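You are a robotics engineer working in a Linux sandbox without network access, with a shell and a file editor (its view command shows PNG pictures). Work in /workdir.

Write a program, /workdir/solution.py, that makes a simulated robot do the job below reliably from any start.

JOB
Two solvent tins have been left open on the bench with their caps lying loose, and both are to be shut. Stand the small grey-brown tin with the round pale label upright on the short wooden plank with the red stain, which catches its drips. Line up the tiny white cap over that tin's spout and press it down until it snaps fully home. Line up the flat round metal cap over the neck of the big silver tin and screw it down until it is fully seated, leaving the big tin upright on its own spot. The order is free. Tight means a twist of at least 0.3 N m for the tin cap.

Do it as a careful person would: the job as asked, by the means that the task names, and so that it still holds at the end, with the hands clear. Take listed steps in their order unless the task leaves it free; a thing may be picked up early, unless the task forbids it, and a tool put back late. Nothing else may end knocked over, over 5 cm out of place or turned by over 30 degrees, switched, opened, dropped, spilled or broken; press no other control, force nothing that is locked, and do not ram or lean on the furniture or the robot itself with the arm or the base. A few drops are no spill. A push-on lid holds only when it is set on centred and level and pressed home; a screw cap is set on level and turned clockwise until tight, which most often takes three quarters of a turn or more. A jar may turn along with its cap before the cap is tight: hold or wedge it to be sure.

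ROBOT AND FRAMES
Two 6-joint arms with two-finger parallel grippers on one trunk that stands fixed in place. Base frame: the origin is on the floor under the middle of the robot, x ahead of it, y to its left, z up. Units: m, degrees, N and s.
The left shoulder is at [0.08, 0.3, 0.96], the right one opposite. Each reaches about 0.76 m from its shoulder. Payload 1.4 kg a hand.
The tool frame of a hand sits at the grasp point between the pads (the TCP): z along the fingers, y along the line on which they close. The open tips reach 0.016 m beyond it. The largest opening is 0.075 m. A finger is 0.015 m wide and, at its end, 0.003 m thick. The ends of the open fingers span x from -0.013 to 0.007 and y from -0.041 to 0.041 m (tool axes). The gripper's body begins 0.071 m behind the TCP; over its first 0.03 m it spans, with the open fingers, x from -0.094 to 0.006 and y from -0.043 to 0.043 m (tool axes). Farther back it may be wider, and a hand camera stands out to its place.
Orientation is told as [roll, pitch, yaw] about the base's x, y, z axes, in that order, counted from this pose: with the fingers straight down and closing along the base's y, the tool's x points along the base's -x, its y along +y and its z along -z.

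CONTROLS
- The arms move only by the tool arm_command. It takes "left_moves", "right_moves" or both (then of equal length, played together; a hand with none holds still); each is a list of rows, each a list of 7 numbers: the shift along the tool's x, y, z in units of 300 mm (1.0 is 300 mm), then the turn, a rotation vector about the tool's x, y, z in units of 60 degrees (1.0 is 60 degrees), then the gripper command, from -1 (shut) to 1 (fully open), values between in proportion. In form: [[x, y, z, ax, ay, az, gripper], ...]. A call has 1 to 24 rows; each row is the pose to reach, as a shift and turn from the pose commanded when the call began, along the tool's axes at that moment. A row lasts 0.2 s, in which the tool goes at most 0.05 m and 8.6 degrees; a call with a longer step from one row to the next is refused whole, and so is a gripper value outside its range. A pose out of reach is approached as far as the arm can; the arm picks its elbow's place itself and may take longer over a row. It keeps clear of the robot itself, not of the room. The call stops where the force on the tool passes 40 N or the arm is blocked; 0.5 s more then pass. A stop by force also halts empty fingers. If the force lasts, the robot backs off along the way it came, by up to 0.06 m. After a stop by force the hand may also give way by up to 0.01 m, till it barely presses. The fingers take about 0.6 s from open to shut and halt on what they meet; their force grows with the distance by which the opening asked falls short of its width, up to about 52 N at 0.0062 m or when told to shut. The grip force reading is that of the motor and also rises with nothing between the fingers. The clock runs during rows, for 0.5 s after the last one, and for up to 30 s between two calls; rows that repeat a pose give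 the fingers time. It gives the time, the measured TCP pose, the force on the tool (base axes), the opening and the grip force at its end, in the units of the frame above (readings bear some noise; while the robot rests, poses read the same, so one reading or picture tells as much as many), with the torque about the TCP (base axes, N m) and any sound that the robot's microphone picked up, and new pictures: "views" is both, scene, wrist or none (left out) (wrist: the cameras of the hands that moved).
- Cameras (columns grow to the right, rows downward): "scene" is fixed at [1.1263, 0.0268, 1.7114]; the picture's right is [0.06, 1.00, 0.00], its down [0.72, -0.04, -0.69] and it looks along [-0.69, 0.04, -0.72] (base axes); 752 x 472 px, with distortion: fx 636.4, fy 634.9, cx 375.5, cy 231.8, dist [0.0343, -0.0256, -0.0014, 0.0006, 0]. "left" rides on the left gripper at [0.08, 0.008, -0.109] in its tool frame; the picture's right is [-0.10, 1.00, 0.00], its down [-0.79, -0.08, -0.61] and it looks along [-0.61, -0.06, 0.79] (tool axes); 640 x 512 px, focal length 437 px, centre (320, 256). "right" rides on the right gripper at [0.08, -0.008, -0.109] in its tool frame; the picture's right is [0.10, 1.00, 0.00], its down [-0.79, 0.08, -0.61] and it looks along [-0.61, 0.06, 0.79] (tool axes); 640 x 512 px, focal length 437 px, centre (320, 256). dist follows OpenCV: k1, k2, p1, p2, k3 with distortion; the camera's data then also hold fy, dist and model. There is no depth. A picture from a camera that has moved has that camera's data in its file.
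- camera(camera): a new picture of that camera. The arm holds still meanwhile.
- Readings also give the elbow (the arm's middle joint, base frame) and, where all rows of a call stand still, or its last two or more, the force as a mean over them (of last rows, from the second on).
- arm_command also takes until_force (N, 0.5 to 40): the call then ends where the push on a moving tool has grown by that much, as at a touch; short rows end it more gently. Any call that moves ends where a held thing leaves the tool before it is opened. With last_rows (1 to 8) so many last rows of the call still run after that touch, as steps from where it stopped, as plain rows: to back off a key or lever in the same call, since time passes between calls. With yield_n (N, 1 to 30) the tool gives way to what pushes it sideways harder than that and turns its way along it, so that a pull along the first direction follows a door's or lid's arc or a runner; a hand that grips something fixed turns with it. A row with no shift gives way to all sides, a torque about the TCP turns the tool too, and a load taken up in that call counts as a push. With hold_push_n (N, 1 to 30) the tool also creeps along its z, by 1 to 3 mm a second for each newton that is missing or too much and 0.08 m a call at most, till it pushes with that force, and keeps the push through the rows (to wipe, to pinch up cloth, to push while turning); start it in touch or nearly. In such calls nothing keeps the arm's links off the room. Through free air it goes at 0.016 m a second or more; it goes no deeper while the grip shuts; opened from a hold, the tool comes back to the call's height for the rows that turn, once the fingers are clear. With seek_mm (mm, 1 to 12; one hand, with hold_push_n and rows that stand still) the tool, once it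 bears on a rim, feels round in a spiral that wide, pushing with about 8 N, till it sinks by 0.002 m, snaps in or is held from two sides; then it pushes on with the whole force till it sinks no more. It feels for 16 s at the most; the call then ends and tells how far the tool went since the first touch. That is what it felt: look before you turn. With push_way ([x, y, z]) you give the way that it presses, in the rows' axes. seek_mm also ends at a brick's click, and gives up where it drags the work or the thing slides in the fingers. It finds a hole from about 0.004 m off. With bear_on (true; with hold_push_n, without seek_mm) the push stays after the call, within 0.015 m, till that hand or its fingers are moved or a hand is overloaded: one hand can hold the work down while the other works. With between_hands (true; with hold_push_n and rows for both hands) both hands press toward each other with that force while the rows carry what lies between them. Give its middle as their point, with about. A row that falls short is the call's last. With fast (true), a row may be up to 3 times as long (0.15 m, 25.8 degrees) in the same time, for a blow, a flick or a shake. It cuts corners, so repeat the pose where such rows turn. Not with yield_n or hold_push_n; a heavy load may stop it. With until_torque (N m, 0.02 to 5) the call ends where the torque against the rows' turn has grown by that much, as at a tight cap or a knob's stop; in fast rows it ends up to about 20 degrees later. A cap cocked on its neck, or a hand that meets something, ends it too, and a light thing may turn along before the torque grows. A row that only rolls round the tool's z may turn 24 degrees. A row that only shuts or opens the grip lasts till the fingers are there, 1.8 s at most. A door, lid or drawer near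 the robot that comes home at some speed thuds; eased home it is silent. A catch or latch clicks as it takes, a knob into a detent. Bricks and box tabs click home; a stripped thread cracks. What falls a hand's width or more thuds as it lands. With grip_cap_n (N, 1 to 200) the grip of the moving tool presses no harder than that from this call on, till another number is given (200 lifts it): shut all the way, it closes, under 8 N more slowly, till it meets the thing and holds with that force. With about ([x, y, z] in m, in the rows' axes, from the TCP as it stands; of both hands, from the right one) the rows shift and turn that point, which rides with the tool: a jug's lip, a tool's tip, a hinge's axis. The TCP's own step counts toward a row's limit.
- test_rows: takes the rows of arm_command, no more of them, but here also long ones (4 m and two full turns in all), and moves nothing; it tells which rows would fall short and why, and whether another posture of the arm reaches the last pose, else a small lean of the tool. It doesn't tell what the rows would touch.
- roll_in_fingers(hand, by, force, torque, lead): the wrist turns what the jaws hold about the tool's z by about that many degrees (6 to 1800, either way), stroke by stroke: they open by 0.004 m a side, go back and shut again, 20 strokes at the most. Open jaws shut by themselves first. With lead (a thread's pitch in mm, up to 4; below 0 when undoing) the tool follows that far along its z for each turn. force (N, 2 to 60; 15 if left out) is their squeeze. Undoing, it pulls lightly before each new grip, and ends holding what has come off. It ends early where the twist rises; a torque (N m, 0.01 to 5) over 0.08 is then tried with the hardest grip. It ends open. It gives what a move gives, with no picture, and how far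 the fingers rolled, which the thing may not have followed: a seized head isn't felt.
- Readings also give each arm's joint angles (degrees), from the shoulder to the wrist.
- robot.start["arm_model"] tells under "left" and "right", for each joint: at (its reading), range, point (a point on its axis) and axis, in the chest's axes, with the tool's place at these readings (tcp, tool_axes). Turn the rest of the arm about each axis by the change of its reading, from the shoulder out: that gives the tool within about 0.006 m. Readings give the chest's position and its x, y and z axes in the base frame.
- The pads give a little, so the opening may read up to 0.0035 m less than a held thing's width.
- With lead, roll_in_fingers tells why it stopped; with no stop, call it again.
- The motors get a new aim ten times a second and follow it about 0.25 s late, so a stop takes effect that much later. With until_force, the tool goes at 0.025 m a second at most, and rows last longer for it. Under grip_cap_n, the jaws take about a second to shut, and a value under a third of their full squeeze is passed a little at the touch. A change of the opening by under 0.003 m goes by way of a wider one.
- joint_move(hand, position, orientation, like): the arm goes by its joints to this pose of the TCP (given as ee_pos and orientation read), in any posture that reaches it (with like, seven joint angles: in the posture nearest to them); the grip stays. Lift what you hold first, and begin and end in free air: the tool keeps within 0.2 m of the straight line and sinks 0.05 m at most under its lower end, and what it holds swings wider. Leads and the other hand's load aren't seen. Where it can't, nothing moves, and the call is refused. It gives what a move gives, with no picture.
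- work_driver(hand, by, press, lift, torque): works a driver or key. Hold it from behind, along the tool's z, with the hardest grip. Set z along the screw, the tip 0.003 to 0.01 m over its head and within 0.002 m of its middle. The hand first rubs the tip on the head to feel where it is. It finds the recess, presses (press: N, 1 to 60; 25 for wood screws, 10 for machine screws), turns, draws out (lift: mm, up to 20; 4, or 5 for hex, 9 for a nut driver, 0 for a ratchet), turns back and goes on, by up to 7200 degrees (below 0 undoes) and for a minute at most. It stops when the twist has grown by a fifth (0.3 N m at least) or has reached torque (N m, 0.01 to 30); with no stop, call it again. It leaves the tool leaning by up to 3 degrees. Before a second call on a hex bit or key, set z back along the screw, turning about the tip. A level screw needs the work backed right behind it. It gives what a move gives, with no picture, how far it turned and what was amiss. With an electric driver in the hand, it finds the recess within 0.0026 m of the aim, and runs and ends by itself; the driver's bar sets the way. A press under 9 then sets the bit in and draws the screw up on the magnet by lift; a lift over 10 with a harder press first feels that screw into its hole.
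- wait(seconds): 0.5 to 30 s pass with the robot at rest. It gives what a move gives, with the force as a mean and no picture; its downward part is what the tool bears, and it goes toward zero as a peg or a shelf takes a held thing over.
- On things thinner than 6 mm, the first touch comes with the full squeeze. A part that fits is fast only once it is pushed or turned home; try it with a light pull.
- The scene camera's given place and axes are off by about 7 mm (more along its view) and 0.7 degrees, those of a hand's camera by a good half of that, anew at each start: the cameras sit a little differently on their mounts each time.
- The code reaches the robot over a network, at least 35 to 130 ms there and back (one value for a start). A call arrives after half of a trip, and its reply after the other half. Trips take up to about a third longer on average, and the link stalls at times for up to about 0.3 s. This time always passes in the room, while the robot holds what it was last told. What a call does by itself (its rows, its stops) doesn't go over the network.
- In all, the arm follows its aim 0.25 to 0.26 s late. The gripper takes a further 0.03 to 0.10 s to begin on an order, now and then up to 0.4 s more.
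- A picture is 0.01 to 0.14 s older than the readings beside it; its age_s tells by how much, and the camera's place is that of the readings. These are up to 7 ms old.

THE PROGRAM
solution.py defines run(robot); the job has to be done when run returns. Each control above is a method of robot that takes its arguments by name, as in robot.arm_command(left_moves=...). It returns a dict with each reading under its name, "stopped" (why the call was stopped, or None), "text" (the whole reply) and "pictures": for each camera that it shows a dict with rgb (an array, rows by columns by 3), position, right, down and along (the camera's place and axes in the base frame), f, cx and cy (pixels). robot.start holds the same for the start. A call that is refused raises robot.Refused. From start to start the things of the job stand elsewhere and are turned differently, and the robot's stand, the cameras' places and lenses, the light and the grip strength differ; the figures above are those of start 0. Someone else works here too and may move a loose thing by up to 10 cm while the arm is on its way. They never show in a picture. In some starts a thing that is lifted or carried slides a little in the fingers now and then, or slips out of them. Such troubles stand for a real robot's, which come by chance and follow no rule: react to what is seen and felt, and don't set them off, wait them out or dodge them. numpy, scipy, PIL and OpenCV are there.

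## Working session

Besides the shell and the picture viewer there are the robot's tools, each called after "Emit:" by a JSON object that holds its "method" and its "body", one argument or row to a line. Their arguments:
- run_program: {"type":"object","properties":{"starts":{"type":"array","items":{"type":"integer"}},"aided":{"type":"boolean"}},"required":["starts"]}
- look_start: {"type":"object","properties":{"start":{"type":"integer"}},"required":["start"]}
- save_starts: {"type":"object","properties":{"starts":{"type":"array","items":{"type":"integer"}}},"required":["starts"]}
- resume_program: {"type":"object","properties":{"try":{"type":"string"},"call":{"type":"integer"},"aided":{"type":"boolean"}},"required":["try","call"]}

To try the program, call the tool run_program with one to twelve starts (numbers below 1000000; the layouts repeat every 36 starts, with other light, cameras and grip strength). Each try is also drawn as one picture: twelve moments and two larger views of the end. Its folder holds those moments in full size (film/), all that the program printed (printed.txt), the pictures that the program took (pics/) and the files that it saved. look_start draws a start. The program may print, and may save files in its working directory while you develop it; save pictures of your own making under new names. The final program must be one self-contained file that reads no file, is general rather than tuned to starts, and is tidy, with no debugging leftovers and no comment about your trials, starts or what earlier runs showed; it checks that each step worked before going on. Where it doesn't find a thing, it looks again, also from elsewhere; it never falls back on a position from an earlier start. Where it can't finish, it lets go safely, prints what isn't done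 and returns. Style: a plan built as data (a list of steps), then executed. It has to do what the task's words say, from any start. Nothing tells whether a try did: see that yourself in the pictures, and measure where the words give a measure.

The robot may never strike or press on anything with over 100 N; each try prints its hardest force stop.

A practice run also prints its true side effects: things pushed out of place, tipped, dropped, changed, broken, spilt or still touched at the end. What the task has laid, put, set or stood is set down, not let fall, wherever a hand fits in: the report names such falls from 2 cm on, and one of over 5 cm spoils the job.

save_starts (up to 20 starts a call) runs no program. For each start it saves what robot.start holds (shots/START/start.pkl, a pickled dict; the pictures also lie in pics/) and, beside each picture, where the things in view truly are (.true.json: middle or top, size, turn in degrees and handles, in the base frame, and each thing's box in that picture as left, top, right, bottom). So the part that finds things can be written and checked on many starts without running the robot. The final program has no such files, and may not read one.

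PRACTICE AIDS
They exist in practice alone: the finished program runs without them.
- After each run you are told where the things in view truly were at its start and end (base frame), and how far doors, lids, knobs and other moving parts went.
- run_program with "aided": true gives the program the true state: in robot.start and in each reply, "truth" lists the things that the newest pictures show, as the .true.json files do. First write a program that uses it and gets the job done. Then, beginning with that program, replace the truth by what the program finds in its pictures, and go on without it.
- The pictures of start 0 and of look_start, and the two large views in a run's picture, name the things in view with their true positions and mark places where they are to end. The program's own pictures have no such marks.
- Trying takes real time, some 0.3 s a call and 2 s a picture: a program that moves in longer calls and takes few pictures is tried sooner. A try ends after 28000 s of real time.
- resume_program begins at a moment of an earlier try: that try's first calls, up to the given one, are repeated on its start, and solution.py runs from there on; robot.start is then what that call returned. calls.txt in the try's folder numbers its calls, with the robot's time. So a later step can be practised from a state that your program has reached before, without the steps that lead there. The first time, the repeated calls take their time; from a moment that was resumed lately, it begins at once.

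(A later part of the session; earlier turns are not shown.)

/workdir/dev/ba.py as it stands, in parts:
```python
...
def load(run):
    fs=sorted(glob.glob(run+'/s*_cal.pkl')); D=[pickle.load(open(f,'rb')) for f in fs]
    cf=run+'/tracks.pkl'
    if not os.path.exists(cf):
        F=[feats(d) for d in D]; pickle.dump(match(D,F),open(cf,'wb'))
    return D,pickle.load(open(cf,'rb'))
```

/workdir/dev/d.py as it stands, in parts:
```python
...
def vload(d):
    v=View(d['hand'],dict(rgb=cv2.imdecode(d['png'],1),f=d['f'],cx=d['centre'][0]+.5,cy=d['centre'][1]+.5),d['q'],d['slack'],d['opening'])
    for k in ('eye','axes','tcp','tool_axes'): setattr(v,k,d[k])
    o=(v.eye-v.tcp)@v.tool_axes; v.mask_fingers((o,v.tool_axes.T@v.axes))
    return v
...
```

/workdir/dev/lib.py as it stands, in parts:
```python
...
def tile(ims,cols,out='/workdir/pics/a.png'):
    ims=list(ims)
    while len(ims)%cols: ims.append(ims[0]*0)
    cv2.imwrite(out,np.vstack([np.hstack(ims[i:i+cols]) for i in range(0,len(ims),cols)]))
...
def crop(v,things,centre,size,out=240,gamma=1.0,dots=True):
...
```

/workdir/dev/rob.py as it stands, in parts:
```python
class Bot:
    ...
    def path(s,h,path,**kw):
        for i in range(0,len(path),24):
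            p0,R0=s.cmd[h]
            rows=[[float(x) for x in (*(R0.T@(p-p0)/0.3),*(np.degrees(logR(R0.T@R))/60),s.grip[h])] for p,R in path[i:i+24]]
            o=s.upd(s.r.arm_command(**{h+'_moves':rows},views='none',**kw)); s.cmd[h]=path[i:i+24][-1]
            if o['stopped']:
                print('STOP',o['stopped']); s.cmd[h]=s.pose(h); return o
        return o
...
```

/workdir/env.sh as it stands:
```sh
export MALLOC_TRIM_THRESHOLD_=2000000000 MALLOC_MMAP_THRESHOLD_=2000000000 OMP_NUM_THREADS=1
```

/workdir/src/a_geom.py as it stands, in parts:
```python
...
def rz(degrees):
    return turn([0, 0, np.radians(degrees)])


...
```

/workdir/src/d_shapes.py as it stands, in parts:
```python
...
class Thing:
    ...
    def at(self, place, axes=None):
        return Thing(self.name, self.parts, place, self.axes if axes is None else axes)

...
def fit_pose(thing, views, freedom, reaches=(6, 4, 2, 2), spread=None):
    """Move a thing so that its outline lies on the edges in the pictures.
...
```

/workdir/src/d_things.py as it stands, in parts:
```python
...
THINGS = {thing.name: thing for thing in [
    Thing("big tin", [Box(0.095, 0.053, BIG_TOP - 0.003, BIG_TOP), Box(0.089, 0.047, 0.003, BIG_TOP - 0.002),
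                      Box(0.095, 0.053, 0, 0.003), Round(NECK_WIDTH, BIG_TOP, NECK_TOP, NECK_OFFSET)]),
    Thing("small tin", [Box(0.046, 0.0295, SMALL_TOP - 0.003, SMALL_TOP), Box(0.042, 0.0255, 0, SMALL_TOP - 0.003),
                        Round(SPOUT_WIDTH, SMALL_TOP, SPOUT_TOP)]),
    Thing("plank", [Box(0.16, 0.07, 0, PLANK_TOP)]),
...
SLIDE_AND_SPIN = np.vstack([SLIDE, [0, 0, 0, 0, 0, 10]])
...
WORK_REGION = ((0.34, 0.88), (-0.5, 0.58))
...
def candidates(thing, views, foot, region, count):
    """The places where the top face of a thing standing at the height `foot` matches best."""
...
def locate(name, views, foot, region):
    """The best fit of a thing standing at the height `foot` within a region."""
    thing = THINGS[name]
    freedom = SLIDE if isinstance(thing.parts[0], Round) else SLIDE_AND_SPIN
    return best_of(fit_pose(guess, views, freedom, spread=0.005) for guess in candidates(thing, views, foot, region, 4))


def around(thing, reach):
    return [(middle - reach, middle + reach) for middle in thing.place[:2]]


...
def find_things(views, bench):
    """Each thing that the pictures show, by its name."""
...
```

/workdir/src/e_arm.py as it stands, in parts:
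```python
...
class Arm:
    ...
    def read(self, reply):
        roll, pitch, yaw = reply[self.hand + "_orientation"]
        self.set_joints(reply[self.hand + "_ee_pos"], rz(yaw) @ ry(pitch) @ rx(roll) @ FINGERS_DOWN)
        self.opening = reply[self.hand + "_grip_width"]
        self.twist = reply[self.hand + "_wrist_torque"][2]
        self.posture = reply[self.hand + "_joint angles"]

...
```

Emit:
{"method": "run_program", "body": {
  "starts": [301,302,303,304,305,306,307,308,309,310,319,333],
  "aided": true
}}

```text
start 301: the program ran to its end; ended at 510 s after 321 calls; force stops 0; side effects: none; picture: runs/028_start301/film.png
truly, at the start (base frame, m): naphtha tin middle [0.57, 0.08, 0.962], turned -90.0 degrees; finish test plank middle [0.548, 0.291, 0.91], turned -157.0 degrees; thinner tin middle [0.59, -0.12, 0.993], turned -90.0 degrees; spout cap middle [0.52, 0.15, 0.908], turned -90.0 degrees; tin cap middle [0.53, -0.02, 0.906], turned -90.0 degrees; nine volt battery middle [0.76, 0.235, 0.924], turned -90.0 degrees; spare pickup middle [0.78, 0.3, 0.908], turned -82.0 degrees; grimy bridge cover middle [0.775, 0.4, 0.908], turned -78.0 degrees; iron cord middle [0.805, -0.329, 0.906]; solder spool middle [0.77, -0.13, 0.917], turned -150.0 degrees; nine volt battery middle [0.82, 0.235, 0.924], turned -80.0 degrees; red probe lead middle [0.803, 0.145, 0.903]
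truly, at the end (base frame, m): naphtha tin middle [0.551, 0.291, 0.982], turned -91.0 degrees; finish test plank middle [0.548, 0.291, 0.91], turned -157.0 degrees; thinner tin middle [0.59, -0.12, 0.993], turned -90.0 degrees; spout cap middle [0.551, 0.291, 1.04], turned -99.0 degrees; tin cap middle [0.59, -0.145, 1.083], turned 1.0 degrees
truly, parts that move: cleaner start button slides from 0 (shut) to 3 (open) mm: -0 at the start, -0 to -0 on the way, -0 at the end; meter dial turns from 0 (shut) to 100 (open) degrees: 0 at the start, 0 to 0 on the way, 0 at the end

start 302: the program crashed; ended at 230 s after 135 calls; force stops 0; side effects: none; picture: runs/028_start302/film.png
truly, at the start (base frame, m): naphtha tin middle [0.57, 0.08, 0.962], turned -90.0 degrees; finish test plank middle [0.518, 0.249, 0.91], turned -16.0 degrees; thinner tin middle [0.59, -0.12, 0.993], turned -90.0 degrees; spout cap middle [0.52, 0.15, 0.908], turned -90.0 degrees; tin cap middle [0.53, -0.02, 0.906], turned -90.0 degrees; solder spool middle [0.77, -0.13, 0.917], turned -150.0 degrees
truly, at the end (base frame, m): naphtha tin middle [0.522, 0.249, 0.982], turned -95.0 degrees; finish test plank middle [0.518, 0.249, 0.91], turned -16.0 degrees; thinner tin middle [0.59, -0.12, 0.993], turned -90.0 degrees; spout cap middle [0.522, 0.249, 1.04], turned -108.0 degrees; tin cap middle [0.53, -0.02, 0.906], turned -90.0 degrees
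solution.py:433: RuntimeWarning: invalid value encountered in arccos
  graze = np.arccos(self.radius / np.hypot(*to_eye[:2]))
solution.py:392: RuntimeWarning: invalid value encountered in cast
  columns, rows = np.int32(pixels * inside[..., None]).T

Traceback (most recent call last):
  File "solution.py", line 1683, in run
    else: _run(Spy(robot))
          ~~~~^^^^^^^^^^^^
  File "solution.py", line 1589, in run
    carry_out(job)
    ~~~~~~~~~^^^^^
  File "solution.py", line 1580, in carry_out
    job.look_round()
    ~~~~~~~~~~~~~~^^
  File "solution.py", line 1631, in g
    r=f(*a,**k)
  File "solution.py", line 1029, in look_round
    self.things = find_things(views, self.bench)
                  ~~~~~~~~~~~^^^^^^^^^^^^^^^^^^^
  File "solution.py", line 678, in find_things
    found[name] = best_of([found[name], locate(name, views, bench + PLANK_TOP, around(plank, 0.09)),
                                        ~~~~~~^^^^^^^^^^^^^^^^^^^^^^^^^^^^^^^^^^^^^^^^^^^^^^^^^^^^^
  File "solution.py", line 648, in locate
    return best_of(fit_pose(guess, views, freedom, spread=0.005) for guess in candidates(thing, views, foot, region, 4))
  File "solution.py", line 641, in best_of
    return max(fits, key=lambda fit: fit.support)
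  File "solution.py", line 648, in <genexpr>
    return best_of(fit_pose(guess, views, freedom, spread=0.005) for guess in candidates(thing, views, foot, region, 4))
                   ~~~~~~~~^^^^^^^^^^^^^^^^^^^^^^^^^^^^^^^^^^^^^
  File "solution.py", line 496, in fit_pose
    points, rate, table = edge_table(view, *thing.outline(view.eye), reach + 1)
                          ~~~~~~~~~~^^^^^^^^^^^^^^^^^^^^^^^^^^^^^^^^^^^^^^^^^^^
  File "solution.py", line 474, in edge_table
    clear = view.clear(pixels) & (depth > 0.05)
            ~~~~~~~~~~^^^^^^^^
  File "solution.py", line 393, in clear
    return inside & (self.free[rows, columns].T > 0)
                     ~~~~~~~~~^^^^^^^^^^^^^^^
IndexError: index -2147483648 is out of bounds for axis 0 with size 512

start 303: the program ran to its end; ended at 659 s after 392 calls; force stops 0; side effects: none; picture: runs/028_start303/film.png
truly, at the start (base frame, m): naphtha tin middle [0.62, 0.08, 0.962], turned -90.0 degrees; finish test plank middle [0.662, 0.373, 0.91], turned 50.0 degrees; thinner tin middle [0.64, -0.12, 0.993], turned -90.0 degrees; spout cap middle [0.57, 0.15, 0.908], turned -90.0 degrees; tin cap middle [0.58, -0.02, 0.906], turned -90.0 degrees; nine volt battery middle [0.81, 0.235, 0.924], turned -90.0 degrees; spare pickup middle [0.83, 0.3, 0.908], turned -82.0 degrees; grimy bridge cover middle [0.825, 0.4, 0.908], turned -78.0 degrees
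truly, at the end (base frame, m): naphtha tin middle [0.665, 0.372, 0.982], turned -83.0 degrees; finish test plank middle [0.662, 0.373, 0.91], turned 50.0 degrees; thinner tin middle [0.64, -0.118, 0.993], turned -90.0 degrees; spout cap middle [0.665, 0.372, 1.04], turned -90.0 degrees; tin cap middle [0.64, -0.143, 1.083], turned -16.0 degrees
truly, parts that move: cleaner start button slides from 0 (shut) to 3 (open) mm: -0 at the start, -0 to -0 on the way, -0 at the end; heat dial turns from 0 (shut) to 240 (open) degrees: 0 at the start, 0 to 0 on the way, 0 at the end; meter dial turns from 0 (shut) to 100 (open) degrees: 0 at the start, 0 to 0 on the way, 0 at the end

start 304: the program ran to its end; ended at 470 s after 289 calls; force stops 0; side effects: none; picture: runs/028_start304/film.png
truly, at the start (base frame, m): naphtha tin middle [0.57, 0.03, 0.962], turned -90.0 degrees; finish test plank middle [0.543, 0.324, 0.91], turned -116.0 degrees; thinner tin middle [0.59, -0.17, 0.993], turned -90.0 degrees; spout cap middle [0.52, 0.1, 0.908], turned -90.0 degrees; tin cap middle [0.53, -0.07, 0.906], turned -90.0 degrees; grimy bridge cover middle [0.775, 0.35, 0.908], turned -78.0 degrees; nine volt battery middle [0.76, 0.185, 0.924], turned -90.0 degrees; spare pickup middle [0.78, 0.25, 0.908], turned -82.0 degrees; nine volt battery middle [0.82, 0.185, 0.924], turned -80.0 degrees; parts dish middle [0.8, 0.5, 0.921], turned -90.0 degrees
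truly, at the end (base frame, m): naphtha tin middle [0.544, 0.325, 0.982], turned -87.0 degrees; finish test plank middle [0.543, 0.324, 0.91], turned -116.0 degrees; thinner tin middle [0.59, -0.17, 0.993], turned -83.0 degrees; spout cap middle [0.544, 0.325, 1.04], turned -90.0 degrees; tin cap middle [0.593, -0.195, 1.083], turned 14.0 degrees
truly, parts that move: cleaner start button slides from 0 (shut) to 3 (open) mm: -0 at the start, -0 to -0 on the way, -0 at the end; heat dial turns from 0 (shut) to 240 (open) degrees: 0 at the start, 0 to 0 on the way, 0 at the end; meter dial turns from 0 (shut) to 100 (open) degrees: 0 at the start, 0 to 0 on the way, 0 at the end

start 305: the program ran to its end; ended at 264 s after 143 calls; force stops 0; side effects: none; picture: runs/028_start305/film.png
truly, at the start (base frame, m): naphtha tin middle [0.62, 0.03, 0.962], turned -90.0 degrees; finish test plank middle [0.698, 0.298, 0.91], turned -96.0 degrees; thinner tin middle [0.64, -0.17, 0.993], turned -90.0 degrees; spout cap middle [0.57, 0.1, 0.908], turned -90.0 degrees; tin cap middle [0.58, -0.07, 0.906], turned -90.0 degrees; nine volt battery middle [0.81, 0.185, 0.924], turned -90.0 degrees; grimy bridge cover middle [0.825, 0.35, 0.908], turned -78.0 degrees; spare pickup middle [0.83, 0.25, 0.908], turned -82.0 degrees; solder spool middle [0.82, -0.18, 0.917], turned -150.0 degrees
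truly, at the end (base frame, m): naphtha tin middle [0.697, 0.3, 0.982], turned -91.0 degrees; finish test plank middle [0.698, 0.298, 0.91], turned -96.0 degrees; thinner tin middle [0.64, -0.17, 0.993], turned -90.0 degrees; spout cap middle [0.697, 0.3, 1.04], turned -100.0 degrees; nine volt battery middle [0.81, 0.185, 0.924], turned -90.0 degrees
truly, parts that move: cleaner start button slides from 0 (shut) to 3 (open) mm: -0 at the start, -0 to -0 on the way, -0 at the end; ultrasonic cleaner lid turns from 0 (shut) to 98 (open) degrees: -0 at the start, -0 to -0 on the way, -0 at the end
Cannot go on: the left arm does not reach there.
Not done: lay the white cap where a hand can take it to its tin.
Not done: press the white cap home on the small tin.
Not done: stand the small tin on the plank.
Not done: bring the big tin within reach of both hands.
Not done: set the metal cap on the big tin's neck.
Not done: screw the metal cap tight.

start 306: the program crashed; ended at 35 s after 32 calls; force stops 0; side effects: none; picture: runs/028_start306/film.png
truly, at the start (base frame, m): naphtha tin middle [0.57, 0.03, 0.962], turned -90.0 degrees; finish test plank middle [0.531, 0.286, 0.91], turned 159.0 degrees; thinner tin middle [0.59, -0.17, 0.993], turned -90.0 degrees; spout cap middle [0.52, 0.1, 0.908], turned -90.0 degrees; tin cap middle [0.53, -0.07, 0.906], turned -90.0 degrees; nine volt battery middle [0.76, 0.185, 0.924], turned -90.0 degrees; grimy bridge cover middle [0.775, 0.35, 0.908], turned -78.0 degrees; spare pickup middle [0.78, 0.25, 0.908], turned -82.0 degrees; parts dish middle [0.8, 0.5, 0.921], turned -90.0 degrees
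truly, at the end (base frame, m): naphtha tin middle [0.57, 0.03, 0.962], turned -90.0 degrees; finish test plank middle [0.531, 0.286, 0.91], turned 159.0 degrees; thinner tin middle [0.59, -0.17, 0.993], turned -90.0 degrees; spout cap middle [0.52, 0.1, 0.908], turned -90.0 degrees; tin cap middle [0.53, -0.07, 0.906], turned -90.0 degrees
solution.py:433: RuntimeWarning: invalid value encountered in arccos
  graze = np.arccos(self.radius / np.hypot(*to_eye[:2]))
solution.py:392: RuntimeWarning: invalid value encountered in cast
  columns, rows = np.int32(pixels * inside[..., None]).T

Traceback (most recent call last):
  File "solution.py", line 1683, in run
    else: _run(Spy(robot))
          ~~~~^^^^^^^^^^^^
  File "solution.py", line 1587, in run
    job.look_round()
    ~~~~~~~~~~~~~~^^
  File "solution.py", line 1631, in g
    r=f(*a,**k)
  File "solution.py", line 1029, in look_round
    self.things = find_things(views, self.bench)
                  ~~~~~~~~~~~^^^^^^^^^^^^^^^^^^^
  File "solution.py", line 678, in find_things
    found[name] = best_of([found[name], locate(name, views, bench + PLANK_TOP, around(plank, 0.09)),
                                        ~~~~~~^^^^^^^^^^^^^^^^^^^^^^^^^^^^^^^^^^^^^^^^^^^^^^^^^^^^^
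  File "solution.py", line 648, in locate
    return best_of(fit_pose(guess, views, freedom, spread=0.005) for guess in candidates(thing, views, foot, region, 4))
  File "solution.py", line 641, in best_of
    return max(fits, key=lambda fit: fit.support)
  File "solution.py", line 648, in <genexpr>
    return best_of(fit_pose(guess, views, freedom, spread=0.005) for guess in candidates(thing, views, foot, region, 4))
                   ~~~~~~~~^^^^^^^^^^^^^^^^^^^^^^^^^^^^^^^^^^^^^
  File "solution.py", line 496, in fit_pose
    points, rate, table = edge_table(view, *thing.outline(view.eye), reach + 1)
                          ~~~~~~~~~~^^^^^^^^^^^^^^^^^^^^^^^^^^^^^^^^^^^^^^^^^^^
  File "solution.py", line 474, in edge_table
    clear = view.clear(pixels) & (depth > 0.05)
            ~~~~~~~~~~^^^^^^^^
  File "solution.py", line 393, in clear
    return inside & (self.free[rows, columns].T > 0)
                     ~~~~~~~~~^^^^^^^^^^^^^^^
IndexError: index -2147483648 is out of bounds for axis 0 with size 512

start 307: the program crashed; ended at 510 s after 311 calls; force stops 0; side effects: none; picture: runs/028_start307/film.png
truly, at the start (base frame, m): naphtha tin middle [0.57, -0.02, 0.962], turned -90.0 degrees; finish test plank middle [0.51, 0.28, 0.91], turned -3.0 degrees; thinner tin middle [0.59, -0.22, 0.993], turned -90.0 degrees; tin cap middle [0.53, -0.12, 0.906], turned -90.0 degrees; spout cap middle [0.52, 0.05, 0.908], turned -90.0 degrees; solder spool middle [0.77, -0.23, 0.917], turned -150.0 degrees; wiring block middle [0.78, -0.135, 0.916], turned -90.0 degrees; iron cord middle [0.805, -0.429, 0.906]
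truly, at the end (base frame, m): naphtha tin middle [0.513, 0.279, 0.982], turned -93.0 degrees; finish test plank middle [0.51, 0.28, 0.91], turned -3.0 degrees; thinner tin middle [0.592, -0.223, 0.993], turned -72.0 degrees; spout cap middle [0.513, 0.279, 1.04], turned -73.0 degrees; tin cap middle [0.599, -0.247, 1.083], turned 6.0 degrees
truly, parts that move: heat dial turns from 0 (shut) to 240 (open) degrees: 0 at the start, 0 to 0 on the way, 0 at the end; meter dial turns from 0 (shut) to 100 (open) degrees: 0 at the start, 0 to 0 on the way, 0 at the end
solution.py:433: RuntimeWarning: invalid value encountered in arccos
  graze = np.arccos(self.radius / np.hypot(*to_eye[:2]))
solution.py:392: RuntimeWarning: invalid value encountered in cast
  columns, rows = np.int32(pixels * inside[..., None]).T

Traceback (most recent call last):
  File "solution.py", line 1683, in run
    else: _run(Spy(robot))
          ~~~~^^^^^^^^^^^^
  File "solution.py", line 1589, in run
    carry_out(job)
    ~~~~~~~~~^^^^^
  File "solution.py", line 1580, in carry_out
    job.look_round()
    ~~~~~~~~~~~~~~^^
  File "solution.py", line 1631, in g
    r=f(*a,**k)
  File "solution.py", line 1029, in look_round
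    self.things = find_things(views, self.bench)
                  ~~~~~~~~~~~^^^^^^^^^^^^^^^^^^^
  File "solution.py", line 678, in find_things
    found[name] = best_of([found[name], locate(name, views, bench + PLANK_TOP, around(plank, 0.09)),
                                        ~~~~~~^^^^^^^^^^^^^^^^^^^^^^^^^^^^^^^^^^^^^^^^^^^^^^^^^^^^^
  File "solution.py", line 648, in locate
    return best_of(fit_pose(guess, views, freedom, spread=0.005) for guess in candidates(thing, views, foot, region, 4))
  File "solution.py", line 641, in best_of
    return max(fits, key=lambda fit: fit.support)
  File "solution.py", line 648, in <genexpr>
    return best_of(fit_pose(guess, views, freedom, spread=0.005) for guess in candidates(thing, views, foot, region, 4))
                   ~~~~~~~~^^^^^^^^^^^^^^^^^^^^^^^^^^^^^^^^^^^^^
  File "solution.py", line 496, in fit_pose
    points, rate, table = edge_table(view, *thing.outline(view.eye), reach + 1)
                          ~~~~~~~~~~^^^^^^^^^^^^^^^^^^^^^^^^^^^^^^^^^^^^^^^^^^^
  File "solution.py", line 474, in edge_table
    clear = view.clear(pixels) & (depth > 0.05)
            ~~~~~~~~~~^^^^^^^^
  File "solution.py", line 393, in clear
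    return inside & (self.free[rows, columns].T > 0)
                     ~~~~~~~~~^^^^^^^^^^^^^^^
IndexError: index -2147483648 is out of bounds for axis 0 with size 512

start 308: the program ran to its end; ended at 480 s after 290 calls; force stops 0; side effects: none; picture: runs/028_start308/film.png
truly, at the start (base frame, m): naphtha tin middle [0.57, 0.08, 0.962], turned -90.0 degrees; finish test plank middle [0.557, 0.281, 0.91], turned 176.0 degrees; thinner tin middle [0.59, -0.12, 0.993], turned -90.0 degrees; spout cap middle [0.52, 0.15, 0.908], turned -90.0 degrees; tin cap middle [0.53, -0.02, 0.906], turned -90.0 degrees; nine volt battery middle [0.76, 0.235, 0.924], turned -90.0 degrees; spare pickup middle [0.78, 0.3, 0.908], turned -82.0 degrees; grimy bridge cover middle [0.775, 0.4, 0.908], turned -78.0 degrees; solder spool middle [0.77, -0.13, 0.917], turned -150.0 degrees; nine volt battery middle [0.82, 0.235, 0.924], turned -80.0 degrees; red probe lead middle [0.803, 0.145, 0.903]
truly, at the end (base frame, m): naphtha tin middle [0.559, 0.282, 0.982], turned -92.0 degrees; finish test plank middle [0.557, 0.281, 0.91], turned 176.0 degrees; thinner tin middle [0.589, -0.121, 0.993], turned -91.0 degrees; spout cap middle [0.559, 0.282, 1.04], turned -98.0 degrees; tin cap middle [0.589, -0.146, 1.083], turned 1.0 degrees
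truly, parts that move: meter dial turns from 0 (shut) to 100 (open) degrees: 0 at the start, 0 to 0 on the way, 0 at the end

start 309: the program ran to its end; ended at 606 s after 371 calls; force stops 0; side effects: none; picture: runs/028_start309/film.png
truly, at the start (base frame, m): naphtha tin middle [0.57, -0.02, 0.962], turned -90.0 degrees; finish test plank middle [0.584, 0.213, 0.91], turned -19.0 degrees; thinner tin middle [0.59, -0.22, 0.993], turned -90.0 degrees; tin cap middle [0.53, -0.12, 0.906], turned -90.0 degrees; spout cap middle [0.52, 0.05, 0.908], turned -90.0 degrees; grimy bridge cover middle [0.775, 0.3, 0.908], turned -78.0 degrees; solder spool middle [0.77, -0.23, 0.917], turned -150.0 degrees; spare pickup middle [0.78, 0.2, 0.908], turned -82.0 degrees; nine volt battery middle [0.76, 0.135, 0.924], turned -90.0 degrees; wiring block middle [0.78, -0.135, 0.916], turned -90.0 degrees; iron cord middle [0.805, -0.429, 0.906]; parts dish middle [0.8, 0.45, 0.921], turned -90.0 degrees
truly, at the end (base frame, m): naphtha tin middle [0.587, 0.211, 0.982], turned -99.0 degrees; finish test plank middle [0.584, 0.213, 0.91], turned -19.0 degrees; thinner tin middle [0.589, -0.22, 0.993], turned -90.0 degrees; tin cap middle [0.589, -0.245, 1.083], turned -19.0 degrees; spout cap middle [0.587, 0.211, 1.04], turned -78.0 degrees
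truly, parts that move: cleaner start button slides from 0 (shut) to 3 (open) mm: -0 at the start, -0 to -0 on the way, -0 at the end; heat dial turns from 0 (shut) to 240 (open) degrees: 0 at the start, 0 to 0 on the way, 0 at the end; meter dial turns from 0 (shut) to 100 (open) degrees: 0 at the start, 0 to 0 on the way, 0 at the end

start 310: the program ran to its end; ended at 253 s after 143 calls; force stops 0; side effects: none; picture: runs/028_start310/film.png
truly, at the start (base frame, m): naphtha tin middle [0.62, -0.02, 0.962], turned -90.0 degrees; finish test plank middle [0.641, 0.304, 0.91], turned 90.0 degrees; thinner tin middle [0.64, -0.22, 0.993], turned -90.0 degrees; spout cap middle [0.57, 0.05, 0.908], turned -90.0 degrees; grimy bridge cover middle [0.825, 0.3, 0.908], turned -78.0 degrees; solder spool middle [0.82, -0.23, 0.917], turned -150.0 degrees; spare pickup middle [0.83, 0.2, 0.908], turned -82.0 degrees; nine volt battery middle [0.81, 0.135, 0.924], turned -90.0 degrees
truly, at the end (base frame, m): naphtha tin middle [0.644, 0.305, 0.982], turned -89.0 degrees; finish test plank middle [0.641, 0.304, 0.91], turned 90.0 degrees; thinner tin middle [0.64, -0.22, 0.993], turned -90.0 degrees; spout cap middle [0.644, 0.305, 1.04], turned -87.0 degrees; tin cap middle [0.58, -0.12, 0.906], turned -90.0 degrees; solder spool middle [0.82, -0.23, 0.917], turned -150.0 degrees; grimy bridge cover middle [0.825, 0.3, 0.908], turned -78.0 degrees
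truly, parts that move: cleaner start button slides from 0 (shut) to 3 (open) mm: -0 at the start, -0 to -0 on the way, -0 at the end
Cannot go on: the left arm does not reach there.
Not done: lay the white cap where a hand can take it to its tin.
Not done: press the white cap home on the small tin.
Not done: stand the small tin on the plank.
Not done: bring the big tin within reach of both hands.
Not done: set the metal cap on the big tin's neck.
Not done: screw the metal cap tight.

start 319: the program ran to its end; ended at 777 s after 475 calls; force stops 0; side effects: none; picture: runs/028_start319/film.png
truly, at the start (base frame, m): naphtha tin middle [0.67, -0.02, 0.962], turned -90.0 degrees; finish test plank middle [0.598, 0.214, 0.91], turned -107.0 degrees; thinner tin middle [0.69, -0.22, 0.993], turned -90.0 degrees; tin cap middle [0.63, -0.12, 0.906], turned -90.0 degrees; spout cap middle [0.62, 0.05, 0.908], turned -90.0 degrees
truly, at the end (base frame, m): naphtha tin middle [0.6, 0.214, 0.982], turned -97.0 degrees; finish test plank middle [0.598, 0.214, 0.91], turned -107.0 degrees; thinner tin middle [0.688, -0.218, 0.993], turned -89.0 degrees; spout cap middle [0.6, 0.214, 1.04], turned -104.0 degrees; tin cap middle [0.689, -0.243, 1.083], turned -13.0 degrees
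truly, parts that move: heat dial turns from 0 (shut) to 240 (open) degrees: 0 at the start, 0 to 0 on the way, 0 at the end

start 333: the program ran to its end; ended at 349 s after 205 calls; force stops 0; side effects: none; picture: runs/028_start333/film.png
truly, at the start (base frame, m): naphtha tin middle [0.67, 0.08, 0.962], turned -90.0 degrees; finish test plank middle [0.747, 0.302, 0.91], turned -121.0 degrees; thinner tin middle [0.69, -0.12, 0.993], turned -90.0 degrees; spout cap middle [0.62, 0.15, 0.908], turned -90.0 degrees; tin cap middle [0.63, -0.02, 0.906], turned -90.0 degrees
truly, at the end (base frame, m): naphtha tin middle [0.745, 0.302, 0.982], turned -89.0 degrees; finish test plank middle [0.747, 0.302, 0.91], turned -121.0 degrees; thinner tin middle [0.678, -0.113, 0.993], turned -78.0 degrees; spout cap middle [0.745, 0.302, 1.04], turned -95.0 degrees; tin cap middle [0.63, -0.02, 0.906], turned -90.0 degrees
truly, parts that move: cleaner start button slides from 0 (shut) to 3 (open) mm: -0 at the start, -0 to -0 on the way, -0 at the end; heat dial turns from 0 (shut) to 240 (open) degrees: 0 at the start, 0 to 0 on the way, 0 at the end
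Cannot go on: the right arm does not reach there.
Not done: lay the white cap where a hand can take it to its tin.
Not done: press the white cap home on the small tin.
Not done: stand the small tin on the plank.
Not done: set the metal cap on the big tin's neck.
Not done: screw the metal cap tight.
Not done: leave the big tin on its own spot.
```

```bash
cd /workdir; for s in 305 310 333; do echo == $s; grep -E "FOUND|STEP|Trouble|Cannot|SLIDE" runs/028_start$s/log.txt | cut -c1-260; done; for s in 301 302 303 304 307 308 309 319; do echo == $s $(grep -c OFFSET runs/028_start$s/log.txt) offsets; grep -E "Trouble|Cannot|SLIDE|stroke" runs/028_start$s/log.txt | cut -c1-160; done
```

```text
== 305
32[36] FOUND bench 0.8958 edge 0.496 big tin [ 646. -175.  895.] -91 s0.44; small tin [626.  25. 895.] 87 s0.48; plank [704. 292. 894.] 84 s0.51; metal cap [586. -75. 895.] 0 s0.63; white cap [576.  95. 896.] 0 s0.62
32[36] STEP press the white cap home on the small tin
86[151] FOUND bench 0.8958 edge 0.496 big tin [ 646. -175.  895.] -90 s0.45; small tin [626.  26. 896.] 90 s0.41; plank [704. 292. 895.] 84 s0.52; metal cap [586. -75. 895.] 0 s0.65; white cap [ 627.   26. 1008.] 0 s0.56
86[151] STEP stand the small tin on the plank
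Cannot go on: the left arm does not reach there.
== 310
32[36] FOUND bench 0.8978 edge 0.484 big tin [ 635. -216.  896.] -90 s0.50; small tin [614. -16. 897.] 92 s0.51; plank [634. 308. 897.] 91 s0.60; metal cap [ 574. -116.  897.] 0 s0.67; white cap [563.  54. 898.] 0 s0.65
32[36] STEP press the white cap home on the small tin
87[144] FOUND bench 0.8978 edge 0.484 big tin [ 635. -216.  897.] -90 s0.50; small tin [611. -18. 898.] 90 s0.42; plank [634. 308. 897.] 91 s0.61; metal cap [ 574. -116.  898.] 0 s0.66; white cap [ 612.  -18. 1010.] 0 s0.61
87[144] STEP stand the small tin on the plank
Cannot go on: the left arm does not reach there.
== 333
32[35] FOUND bench 0.8985 edge 0.53 big tin [ 682. -118.  898.] -90 s0.49; small tin [660.  82. 898.] 87 s0.50; plank [736. 304. 898.] 60 s0.51; metal cap [620. -18. 898.] 0 s0.67; white cap [609. 152. 899.] 0 s0.62
32[35] STEP press the white cap home on the small tin
114[182] FOUND bench 0.8985 edge 0.53 big tin [ 682. -118.  898.] -90 s0.48; small tin [660.  83. 899.] 88 s0.43; plank [736. 304. 898.] 60 s0.49; metal cap [620. -18. 898.] 0 s0.68; white cap [ 660.   82. 1011.] 0 s0.56
114[182] STEP stand the small tin on the plank
160[276] FOUND bench 0.8985 edge 0.53 big tin [ 682. -118.  898.] -90 s0.48; small tin [733. 304. 919.] 90 s0.46; plank [736. 304. 898.] 59 s0.53; metal cap [620. -18. 898.] 0 s0.68; white cap [ 734.  303. 1031.] 0 s0.52
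160[276] STEP bring the big tin within reach of both hands
160[276] SLIDE to [ 667. -103.  898.] -78
Cannot go on: the right arm does not reach there.
== 301 17 offsets
232[379]   stroke (65, 45, -40)
== 302 5 offsets
== 303 18 offsets
131[249] SLIDE to [ 633. -115.  899.] -78
272[472]   stroke (70, 40, -20)
360[602] SLIDE to [ 633. -115.  899.] -90
== 304 10 offsets
204[353]   stroke (60, 45, -25)
== 307 6 offsets
123[223] SLIDE to [ 584. -227.  898.] -78
219[384]   stroke (60, 45, -10)
== 308 10 offsets
201[348]   stroke (65, 45, -40)
== 309 14 offsets
122[226] SLIDE to [ 588. -216.  899.] -78
251[429]   stroke (60, 45, -25)
338[554] SLIDE to [ 588. -216.  898.] -90
== 319 14 offsets
185[311] SLIDE to [ 629. -177.  896.] -78
217[367] SLIDE to [ 620. -183.  896.] -81
249[419] SLIDE to [ 624. -185.  896.] -70
353[591]   stroke (65, 40, -15)
443[720] SLIDE to [ 688. -222.  896.] -90
```

```bash
cd /workdir && for s in 305 310 333; do echo == $s; grep -B12 "Cannot" runs/028_start$s/log.txt | cut -c1-200; tail -12 runs/028_start$s/calls.txt | cut -c1-200 | tail -5; done; echo; grep -E "FOUND|STEP|SLIDE|~ r F -|move_in" runs/028_start319/log.txt | cut -c1-200 | sed -n '8,40p'
```

```text
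== 305
63[110]     ~ l F 0.0 yaw -27 dp [-0.   0.1  0.2] dR [-0.2 -0.2 -0.2] T 0.12 w 0.0397 f [0.0, -1.6, 0.0]
86[151] FOUND bench 0.8958 edge 0.496 big tin [ 646. -175.  895.] -90 s0.45; small tin [626.  26. 896.] 90 s0.41; plank [704. 292. 895.] 84 s0.52; metal cap [586. -75. 895.] 0 s0.65; white cap [ 627. 
86[151] STEP stand the small tin on the plank
86[151] move_in left small tin [624.  26. 970.] yaw 0 pitch 55 margin 25
89[161]     match l 89 small tin [-1.5  0.9] s0.43
91[163]     match l 91 small tin [1.8 0.4] s0.39
93[168]   grasp small tin 0.0459 dp [ 0.4  0.3 -0.2]
99[192]   watch right [640. 173. 981.] yaw -246 pitch 73
100[192]     match r 100 plank [-1.7 -0.7] s0.68
105[198]     ~ l F 0.0 yaw -1 dp [ 2.5  0.8 13. ] dR [ 0.1 -1.4 -0.1] T 0.01 w 0.0465 f [8.0, -1.3, 4.1]
105[198]   release left
107[202]     ~ l F 0.0 yaw -1 dp [-1.1 -2.1 -1. ] dR [-0.1 -0.2 -0.2] T -0.03 w 0.0752 f [7.6, 0.3, 1.4]
Cannot go on: the left arm does not reach there.
139 260.3 s camera
140 260.6 s camera
141 263.3 s arm_command
142 263.4 s camera
143 263.7 s camera
== 310
65[108]     ~ r F 0.0 yaw 27 dp [-0.7  0.8  0.7] dR [ 0.2 -0.2  0. ] T -0.01 w 0.0403 f [8.7, 4.2, 3.1]
87[144] FOUND bench 0.8978 edge 0.484 big tin [ 635. -216.  897.] -90 s0.50; small tin [611. -18. 898.] 90 s0.42; plank [634. 308. 897.] 91 s0.61; metal cap [ 574. -116.  898.] 0 s0.66; white cap [ 61
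87[144] STEP stand the small tin on the plank
87[144] move_in left small tin [608. -18. 971.] yaw 0 pitch 60 margin 26
90[154]     match l 90 small tin [ 2.3 -1.5] s0.39
92[155]     match l 92 small tin [-0.9 -0.1] s0.34
94[161]   grasp small tin 0.0459 dp [-0.7 -0.7 -0.8]
99[183]   watch right [603. 206. 983.] yaw -233 pitch 73
100[183]     match r 100 plank [ 0.5 -1.6] s0.60
105[188]     ~ l F 0.0 yaw 1 dp [3.7 1.2 9.5] dR [ 0.  -1.6  0.2] T -0.03 w 0.0463 f [1.5, -0.2, 3.3]
105[188]   release left
107[192]     ~ l F 0.0 yaw 1 dp [1.5 0.4 3.6] dR [-0.2 -0.7  0.2] T -0.04 w 0.0749 f [5.0, 1.0, 1.0]
Cannot go on: the left arm does not reach there.
139 249.1 s camera
140 249.4 s camera
141 252.1 s arm_command
142 252.2 s camera
143 252.5 s camera
== 333
160[276] STEP bring the big tin within reach of both hands
160[276] SLIDE to [ 667. -103.  898.] -78
160[276] move_in right neck [ 674. -146. 1089.] yaw 16 pitch 65 margin 17
163[286]     match r 163 big tin [-0.9 -1.6] s0.58
165[287]     match r 165 big tin [ 0.6 -0.9] s0.59
168[293]   grasp neck 0.025 dp [-1.2  0.  -1.2]
169[294]     ~ r F -5.0 yaw 16 dp [ 0.7 -0.2 -0. ] dR [ 0.1 -0.1 -0.1] T 0.06 w 0.0251 f [2.7, 0.5, -1.5]
170[297]     ~ r F -5.0 yaw 28 dp [ 4.  -4.9  1.1] dR [-0.7 -1.  -0.9] T -0.1 w 0.0251 f [-2.5, 0.2, -2.5]
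171[298]     ~ r F -5.0 yaw 28 dp [ 7.1 -8.3  2.2] dR [-0.7 -1.3 -1. ] T 0.04 w 0.0251 f [11.4, 0.2, -0.6]
172[299]     ~ r F 0.0 yaw 28 dp [-1.3 -2.2 -0.2] dR [-0.4  0.7 -0.7] T -0.09 w 0.0248 f [3.7, 0.6, 2.2]
172[299]   release right
174[303]     ~ r F 0.0 yaw 28 dp [ 0.2 -0.7 -3.9] dR [-0.2  0.2 -0.4] T -0.04 w 0.0502 f [1.2, 0.4, 0.4]
Cannot go on: the right arm does not reach there.
201 345.3 s camera
202 345.6 s camera
203 348.4 s arm_command
204 348.5 s camera
205 348.8 s camera

149[246] STEP bring the big tin within reach of both hands
149[246] move_in right metal cap [ 624. -122.  915.] yaw 7 pitch 35 margin 10
185[311] FOUND bench 0.8963 edge 0.538 big tin [ 689. -222.  896.] -90 s0.54; small tin [599. 212. 918.] 82 s0.44; plank [596. 212. 897.] 73 s0.55; metal cap [ 583. -353.  896.] 0 s0.68; white cap [ 5
185[311] STEP bring the big tin within reach of both hands
185[311] SLIDE to [ 629. -177.  896.] -78
185[311] move_in right neck [ 680. -248. 1087.] yaw 7 pitch 65 margin 26
193[329]     ~ r F -5.0 yaw 7 dp [ 0.2  0.5 -0.2] dR [-0.   0.1 -0.1] T 0.05 w 0.0252 f [7.4, -1.2, -0.2]
194[333]     ~ r F -5.0 yaw 19 dp [ 4.9 -3.9  2.5] dR [-0.7 -1.2 -0.7] T -0.02 w 0.0251 f [12.3, -0.8, 0.7]
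195[334]     ~ r F -5.0 yaw 19 dp [ 5.4 -5.1  2.2] dR [-0.8 -1.  -0.7] T 0.04 w 0.0251 f [7.5, 0.7, -2.3]
217[367] FOUND bench 0.8963 edge 0.538 big tin [ 635. -183.  896.] -81 s0.52; small tin [599. 213. 918.] 83 s0.44; plank [596. 212. 897.] 73 s0.54; metal cap [ 583. -353.  896.] 0 s0.68; white cap [ 5
217[367] STEP bring the big tin within reach of both hands
217[367] SLIDE to [ 620. -183.  896.] -81
217[367] move_in right neck [ 632. -209. 1089.] yaw 12 pitch 55 margin 21
225[382]     ~ r F -5.0 yaw 12 dp [1.  0.1 0. ] dR [-0.1 -0.1  0. ] T -0.03 w 0.0254 f [7.2, 0.9, -1.8]
226[384]     ~ r F -5.0 yaw 12 dp [ 5.7 -0.6  1.1] dR [-0.1 -1.  -0.3] T -0.01 w 0.0254 f [16.0, 1.7, 2.7]
227[386]     ~ r F -5.0 yaw 12 dp [ 6.7 -1.3  0.9] dR [-0.1 -1.  -0.3] T -0.02 w 0.0254 f [12.7, 1.7, 1.7]
249[419] FOUND bench 0.8963 edge 0.538 big tin [ 624. -185.  896.] -82 s0.53; small tin [599. 212. 918.] 83 s0.44; plank [596. 212. 897.] 73 s0.55; metal cap [ 583. -353.  897.] 0 s0.69; white cap [ 5
249[419] STEP bring the big tin within reach of both hands
249[419] SLIDE to [ 624. -185.  896.] -70
249[419] move_in right neck [ 621. -211. 1089.] yaw 12 pitch 55 margin 27
257[433]     ~ r F -5.0 yaw 12 dp [ 0.2  0.1 -0.7] dR [-0.2 -0.1  0.1] T -0.01 w 0.0252 f [-12.6, -0.9, -12.2]
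258[436]     ~ r F -5.0 yaw 24 dp [ 0.7 -0.8 -0.1] dR [-0.2 -0.3 -0.2] T -0.06 w 0.0252 f [-8.1, -0.1, -9.4]
259[437]     ~ r F -5.0 yaw 24 dp [ 1.3 -1.2 -0. ] dR [-0.1 -0.3 -0.2] T 0.04 w 0.0252 f [-8.2, -1.2, -9.2]
281[470] FOUND bench 0.8963 edge 0.538 big tin [ 625. -187.  896.] -71 s0.50; small tin [599. 212. 918.] 82 s0.44; plank [596. 212. 897.] 73 s0.55; metal cap [ 583. -353.  896.] 0 s0.68; white cap [ 5
281[470] STEP set the metal cap on the big tin's neck
281[470] move_in right metal cap [ 576. -352.  914.] yaw -6 pitch 55 margin 65
344[572] FOUND bench 0.8963 edge 0.538 big tin [ 625. -187.  896.] -71 s0.46; small tin [599. 212. 918.] 82 s0.45; plank [596. 212. 897.] 73 s0.54; metal cap [ 634. -211. 1076.] 0 s0.53; white cap [ 5
344[572] STEP screw the metal cap tight
344[572] move_in left big tin [ 614. -155. 1014.] yaw -71 pitch 85 margin 11
353[591] move_in right metal cap [ 629. -217. 1092.] yaw 49 pitch 65 margin 20
443[720] FOUND bench 0.8963 edge 0.538 big tin [ 624. -186.  897.] -71 s0.47; small tin [599. 212. 918.] 82 s0.44; plank [596. 212. 897.] 73 s0.54; metal cap [ 634. -210. 1074.] 0 s0.49; white cap [ 5
443[720] STEP leave the big tin on its own spot
443[720] SLIDE to [ 688. -222.  896.] -90
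```

```bash
cd /workdir && . env.sh && cat dev/t30.py; cat > dev/t31.py <<'EOF'
exec(open('/workdir/dev/lib.py').read())
def tours(run):
    out=[];last=-9
    for f in sorted(glob.glob(f'/workdir/runs/{run}/v*.pkl')):
        d=pickle.load(open(f,'rb')); n=int(os.path.basename(f)[1:4])
        if d['caller']!='survey': continue
        if n-last>3: out.append([])
        out[-1].append(d|{'n':n}); last=n
    return out
if __name__=='__main__':
  for run in sys.argv[1:]:
    b=pickle.load(open(f'/workdir/runs/{run}/base.pkl','rb'))['cal']['bench']
    T=tours(run); print(run,[(t[0]['n'],len(t)) for t in T])
    V=[vload(d) for d in T[-2]]
    for name in THINGS:
        t=locate(name,V,b,WORK_REGION); print('  ',name,(t.place*1000).round(),round(t.support,2))
    print({n:round(t.support,2) for n,t in find_things(V,b).items()})
EOF
python3 dev/t31.py 028_start305 028_start310 028_start333
```

```text
exec(open('/workdir/dev/lib.py').read())
def tours(run):
    T=[];cur=[]
    for f in sorted(glob.glob(f'/workdir/runs/{run}/v*.pkl'),key=lambda f:int(os.path.basename(f)[1:].split('_')[0])):
        d=pickle.load(open(f,'rb'))
        if d['caller'] in('survey','<listcomp>'): cur.append(d)
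        elif cur: T.append(cur); cur=[]
    return T+([cur] if cur else [])
if __name__=='__main__':
  for run,b in (('024_start26',.8973),('024_start9',.8982)):
    for T in [tours(run)[k] for k in (1,-1)]:
        V=[vload(d) for d in T[:18]]; full=find_things(V,b)
        for sub in (range(9),[1,3,5,6,8],[2,3,5,7,8],[0,2,4,6,8]):
            t=time.time(); F=find_things([V[2*i+k] for i in sub for k in (0,1)],b)
            print(run,list(sub),f'{time.time()-t:.0f}s','; '.join(f"{n} {np.linalg.norm(F[n].place-full[n].place)*1000:.1f} s{F[n].support:.2f}" if n in F else n+' MISSING' for n in full))
028_start305 [(6, 18), (72, 10), (117, 18)]
   big tin [ 646. -175.  895.] 0.39
   small tin [626.  26. 896.] 0.41
   plank [704. 292. 895.] 0.52
   metal cap [586. -75. 895.] 0.65
   white cap [807. 179. 903.] 0.38
{'big tin': 0.45, 'small tin': 0.41, 'plank': 0.52, 'metal cap': 0.65, 'white cap': 0.56}
028_start310 [(6, 18), (73, 10), (117, 18)]
   big tin [ 635. -215.  897.] 0.44
   small tin [611. -18. 898.] 0.42
   plank [634. 308. 897.] 0.61
   metal cap [ 574. -116.  898.] 0.66
   white cap [783. 206. 896.] 0.34
{'big tin': 0.5, 'small tin': 0.42, 'plank': 0.61, 'metal cap': 0.66, 'white cap': 0.61}
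028_start333 [(6, 18), (100, 10), (146, 10), (179, 18)]
   big tin [ 681. -118.  898.] 0.42
   small tin [ 361. -274.  897.] 0.19
   plank [736. 304. 898.] 0.53
   metal cap [620. -18. 898.] 0.68
   white cap [723. 225. 899.] 0.34
{'big tin': 0.48, 'small tin': 0.46, 'plank': 0.53, 'metal cap': 0.68, 'white cap': 0.52}
```

```bash
cd /workdir && . env.sh && cat > dev/t32.py <<'EOF'
__name__='x'
exec(open('/workdir/dev/t31.py').read())
ims=[]
for run in sys.argv[1:]:
    b=pickle.load(open(f'/workdir/runs/{run}/base.pkl','rb'))['cal']['bench']
    T=tours(run); V=[vload(d) for d in T[-1][:10]]
    for name in THINGS:
        t=locate(name,V,b,WORK_REGION); print('  ',name,(t.place*1000).round(),round(t.support,2))
        if name=='plank': pl=t
    for c in candidates(THINGS['small tin'],V,b+.02,around(pl,.09),4):
        f=fit_pose(c,V,SLIDE_AND_SPIN,spread=.005); print('     cand',(c.place*1000).round(),round(c.score,2),(f.place*1000).round(),round(f.support,2))
    print({n:round(t.support,2) for n,t in find_things(V,b).items()})
    tin=THINGS['small tin'].at(pl.place+[0,0,.02],rz(90))
    for v in V:
        c=crop(v,[],tin.place+[0,0,.06],.3,190); ims.append(c if c is not None else np.zeros((190,190,3),np.uint8))
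tile(ims,10)
EOF
python3 dev/t32.py 028_start305 028_start310 028_start333
```

```text
   big tin [ 645. -173.  896.] 0.39
   small tin [ 850. -396.  890.] 0.18
   plank [704. 292. 895.] 0.51
   metal cap [586. -75. 895.] 0.65
   white cap [812. -57. 895.] 0.27
     cand [736. 303. 916.] 0.11 [733. 303. 912.] 0.13
     cand [722. 289. 916.] 0.1 [721. 291. 913.] 0.18
     cand [734. 315. 916.] 0.1 [729. 312. 911.] 0.15
     cand [650. 234. 916.] 0.09 [651. 234. 916.] 0.14
{'big tin': 0.45, 'plank': 0.51, 'metal cap': 0.65}
   big tin [ 635. -216.  897.] 0.44
   small tin [409. -96. 902.] 0.21
   plank [634. 308. 897.] 0.58
   metal cap [ 574. -116.  898.] 0.66
   white cap [784. 205. 896.] 0.33
     cand [559. 245. 918.] 0.11 [559. 244. 915.] 0.16
     cand [673. 326. 918.] 0.11 [679. 326. 911.] 0.11
     cand [635. 357. 918.] 0.1 [637. 354. 915.] 0.13
     cand [676. 344. 918.] 0.1 [683. 340. 911.] 0.12
{'big tin': 0.5, 'plank': 0.58, 'metal cap': 0.66, 'white cap': 0.33}
   big tin [ 669. -111.  899.] 0.4
   small tin [ 769. -374.  896.] 0.18
   plank [736. 304. 898.] 0.54
   metal cap [620. -18. 898.] 0.67
   white cap [855. 376. 897.] 0.32
     cand [719. 333. 919.] 0.11 [723. 328. 918.] 0.15
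     cand [761. 310. 919.] 0.1 [759. 312. 913.] 0.21
     cand [703. 325. 919.] 0.1 [703. 322. 914.] 0.15
     cand [704. 309. 919.] 0.09 [712. 305. 916.] 0.21
{'big tin': 0.46, 'plank': 0.54, 'metal cap': 0.67, 'white cap': 0.32}
```

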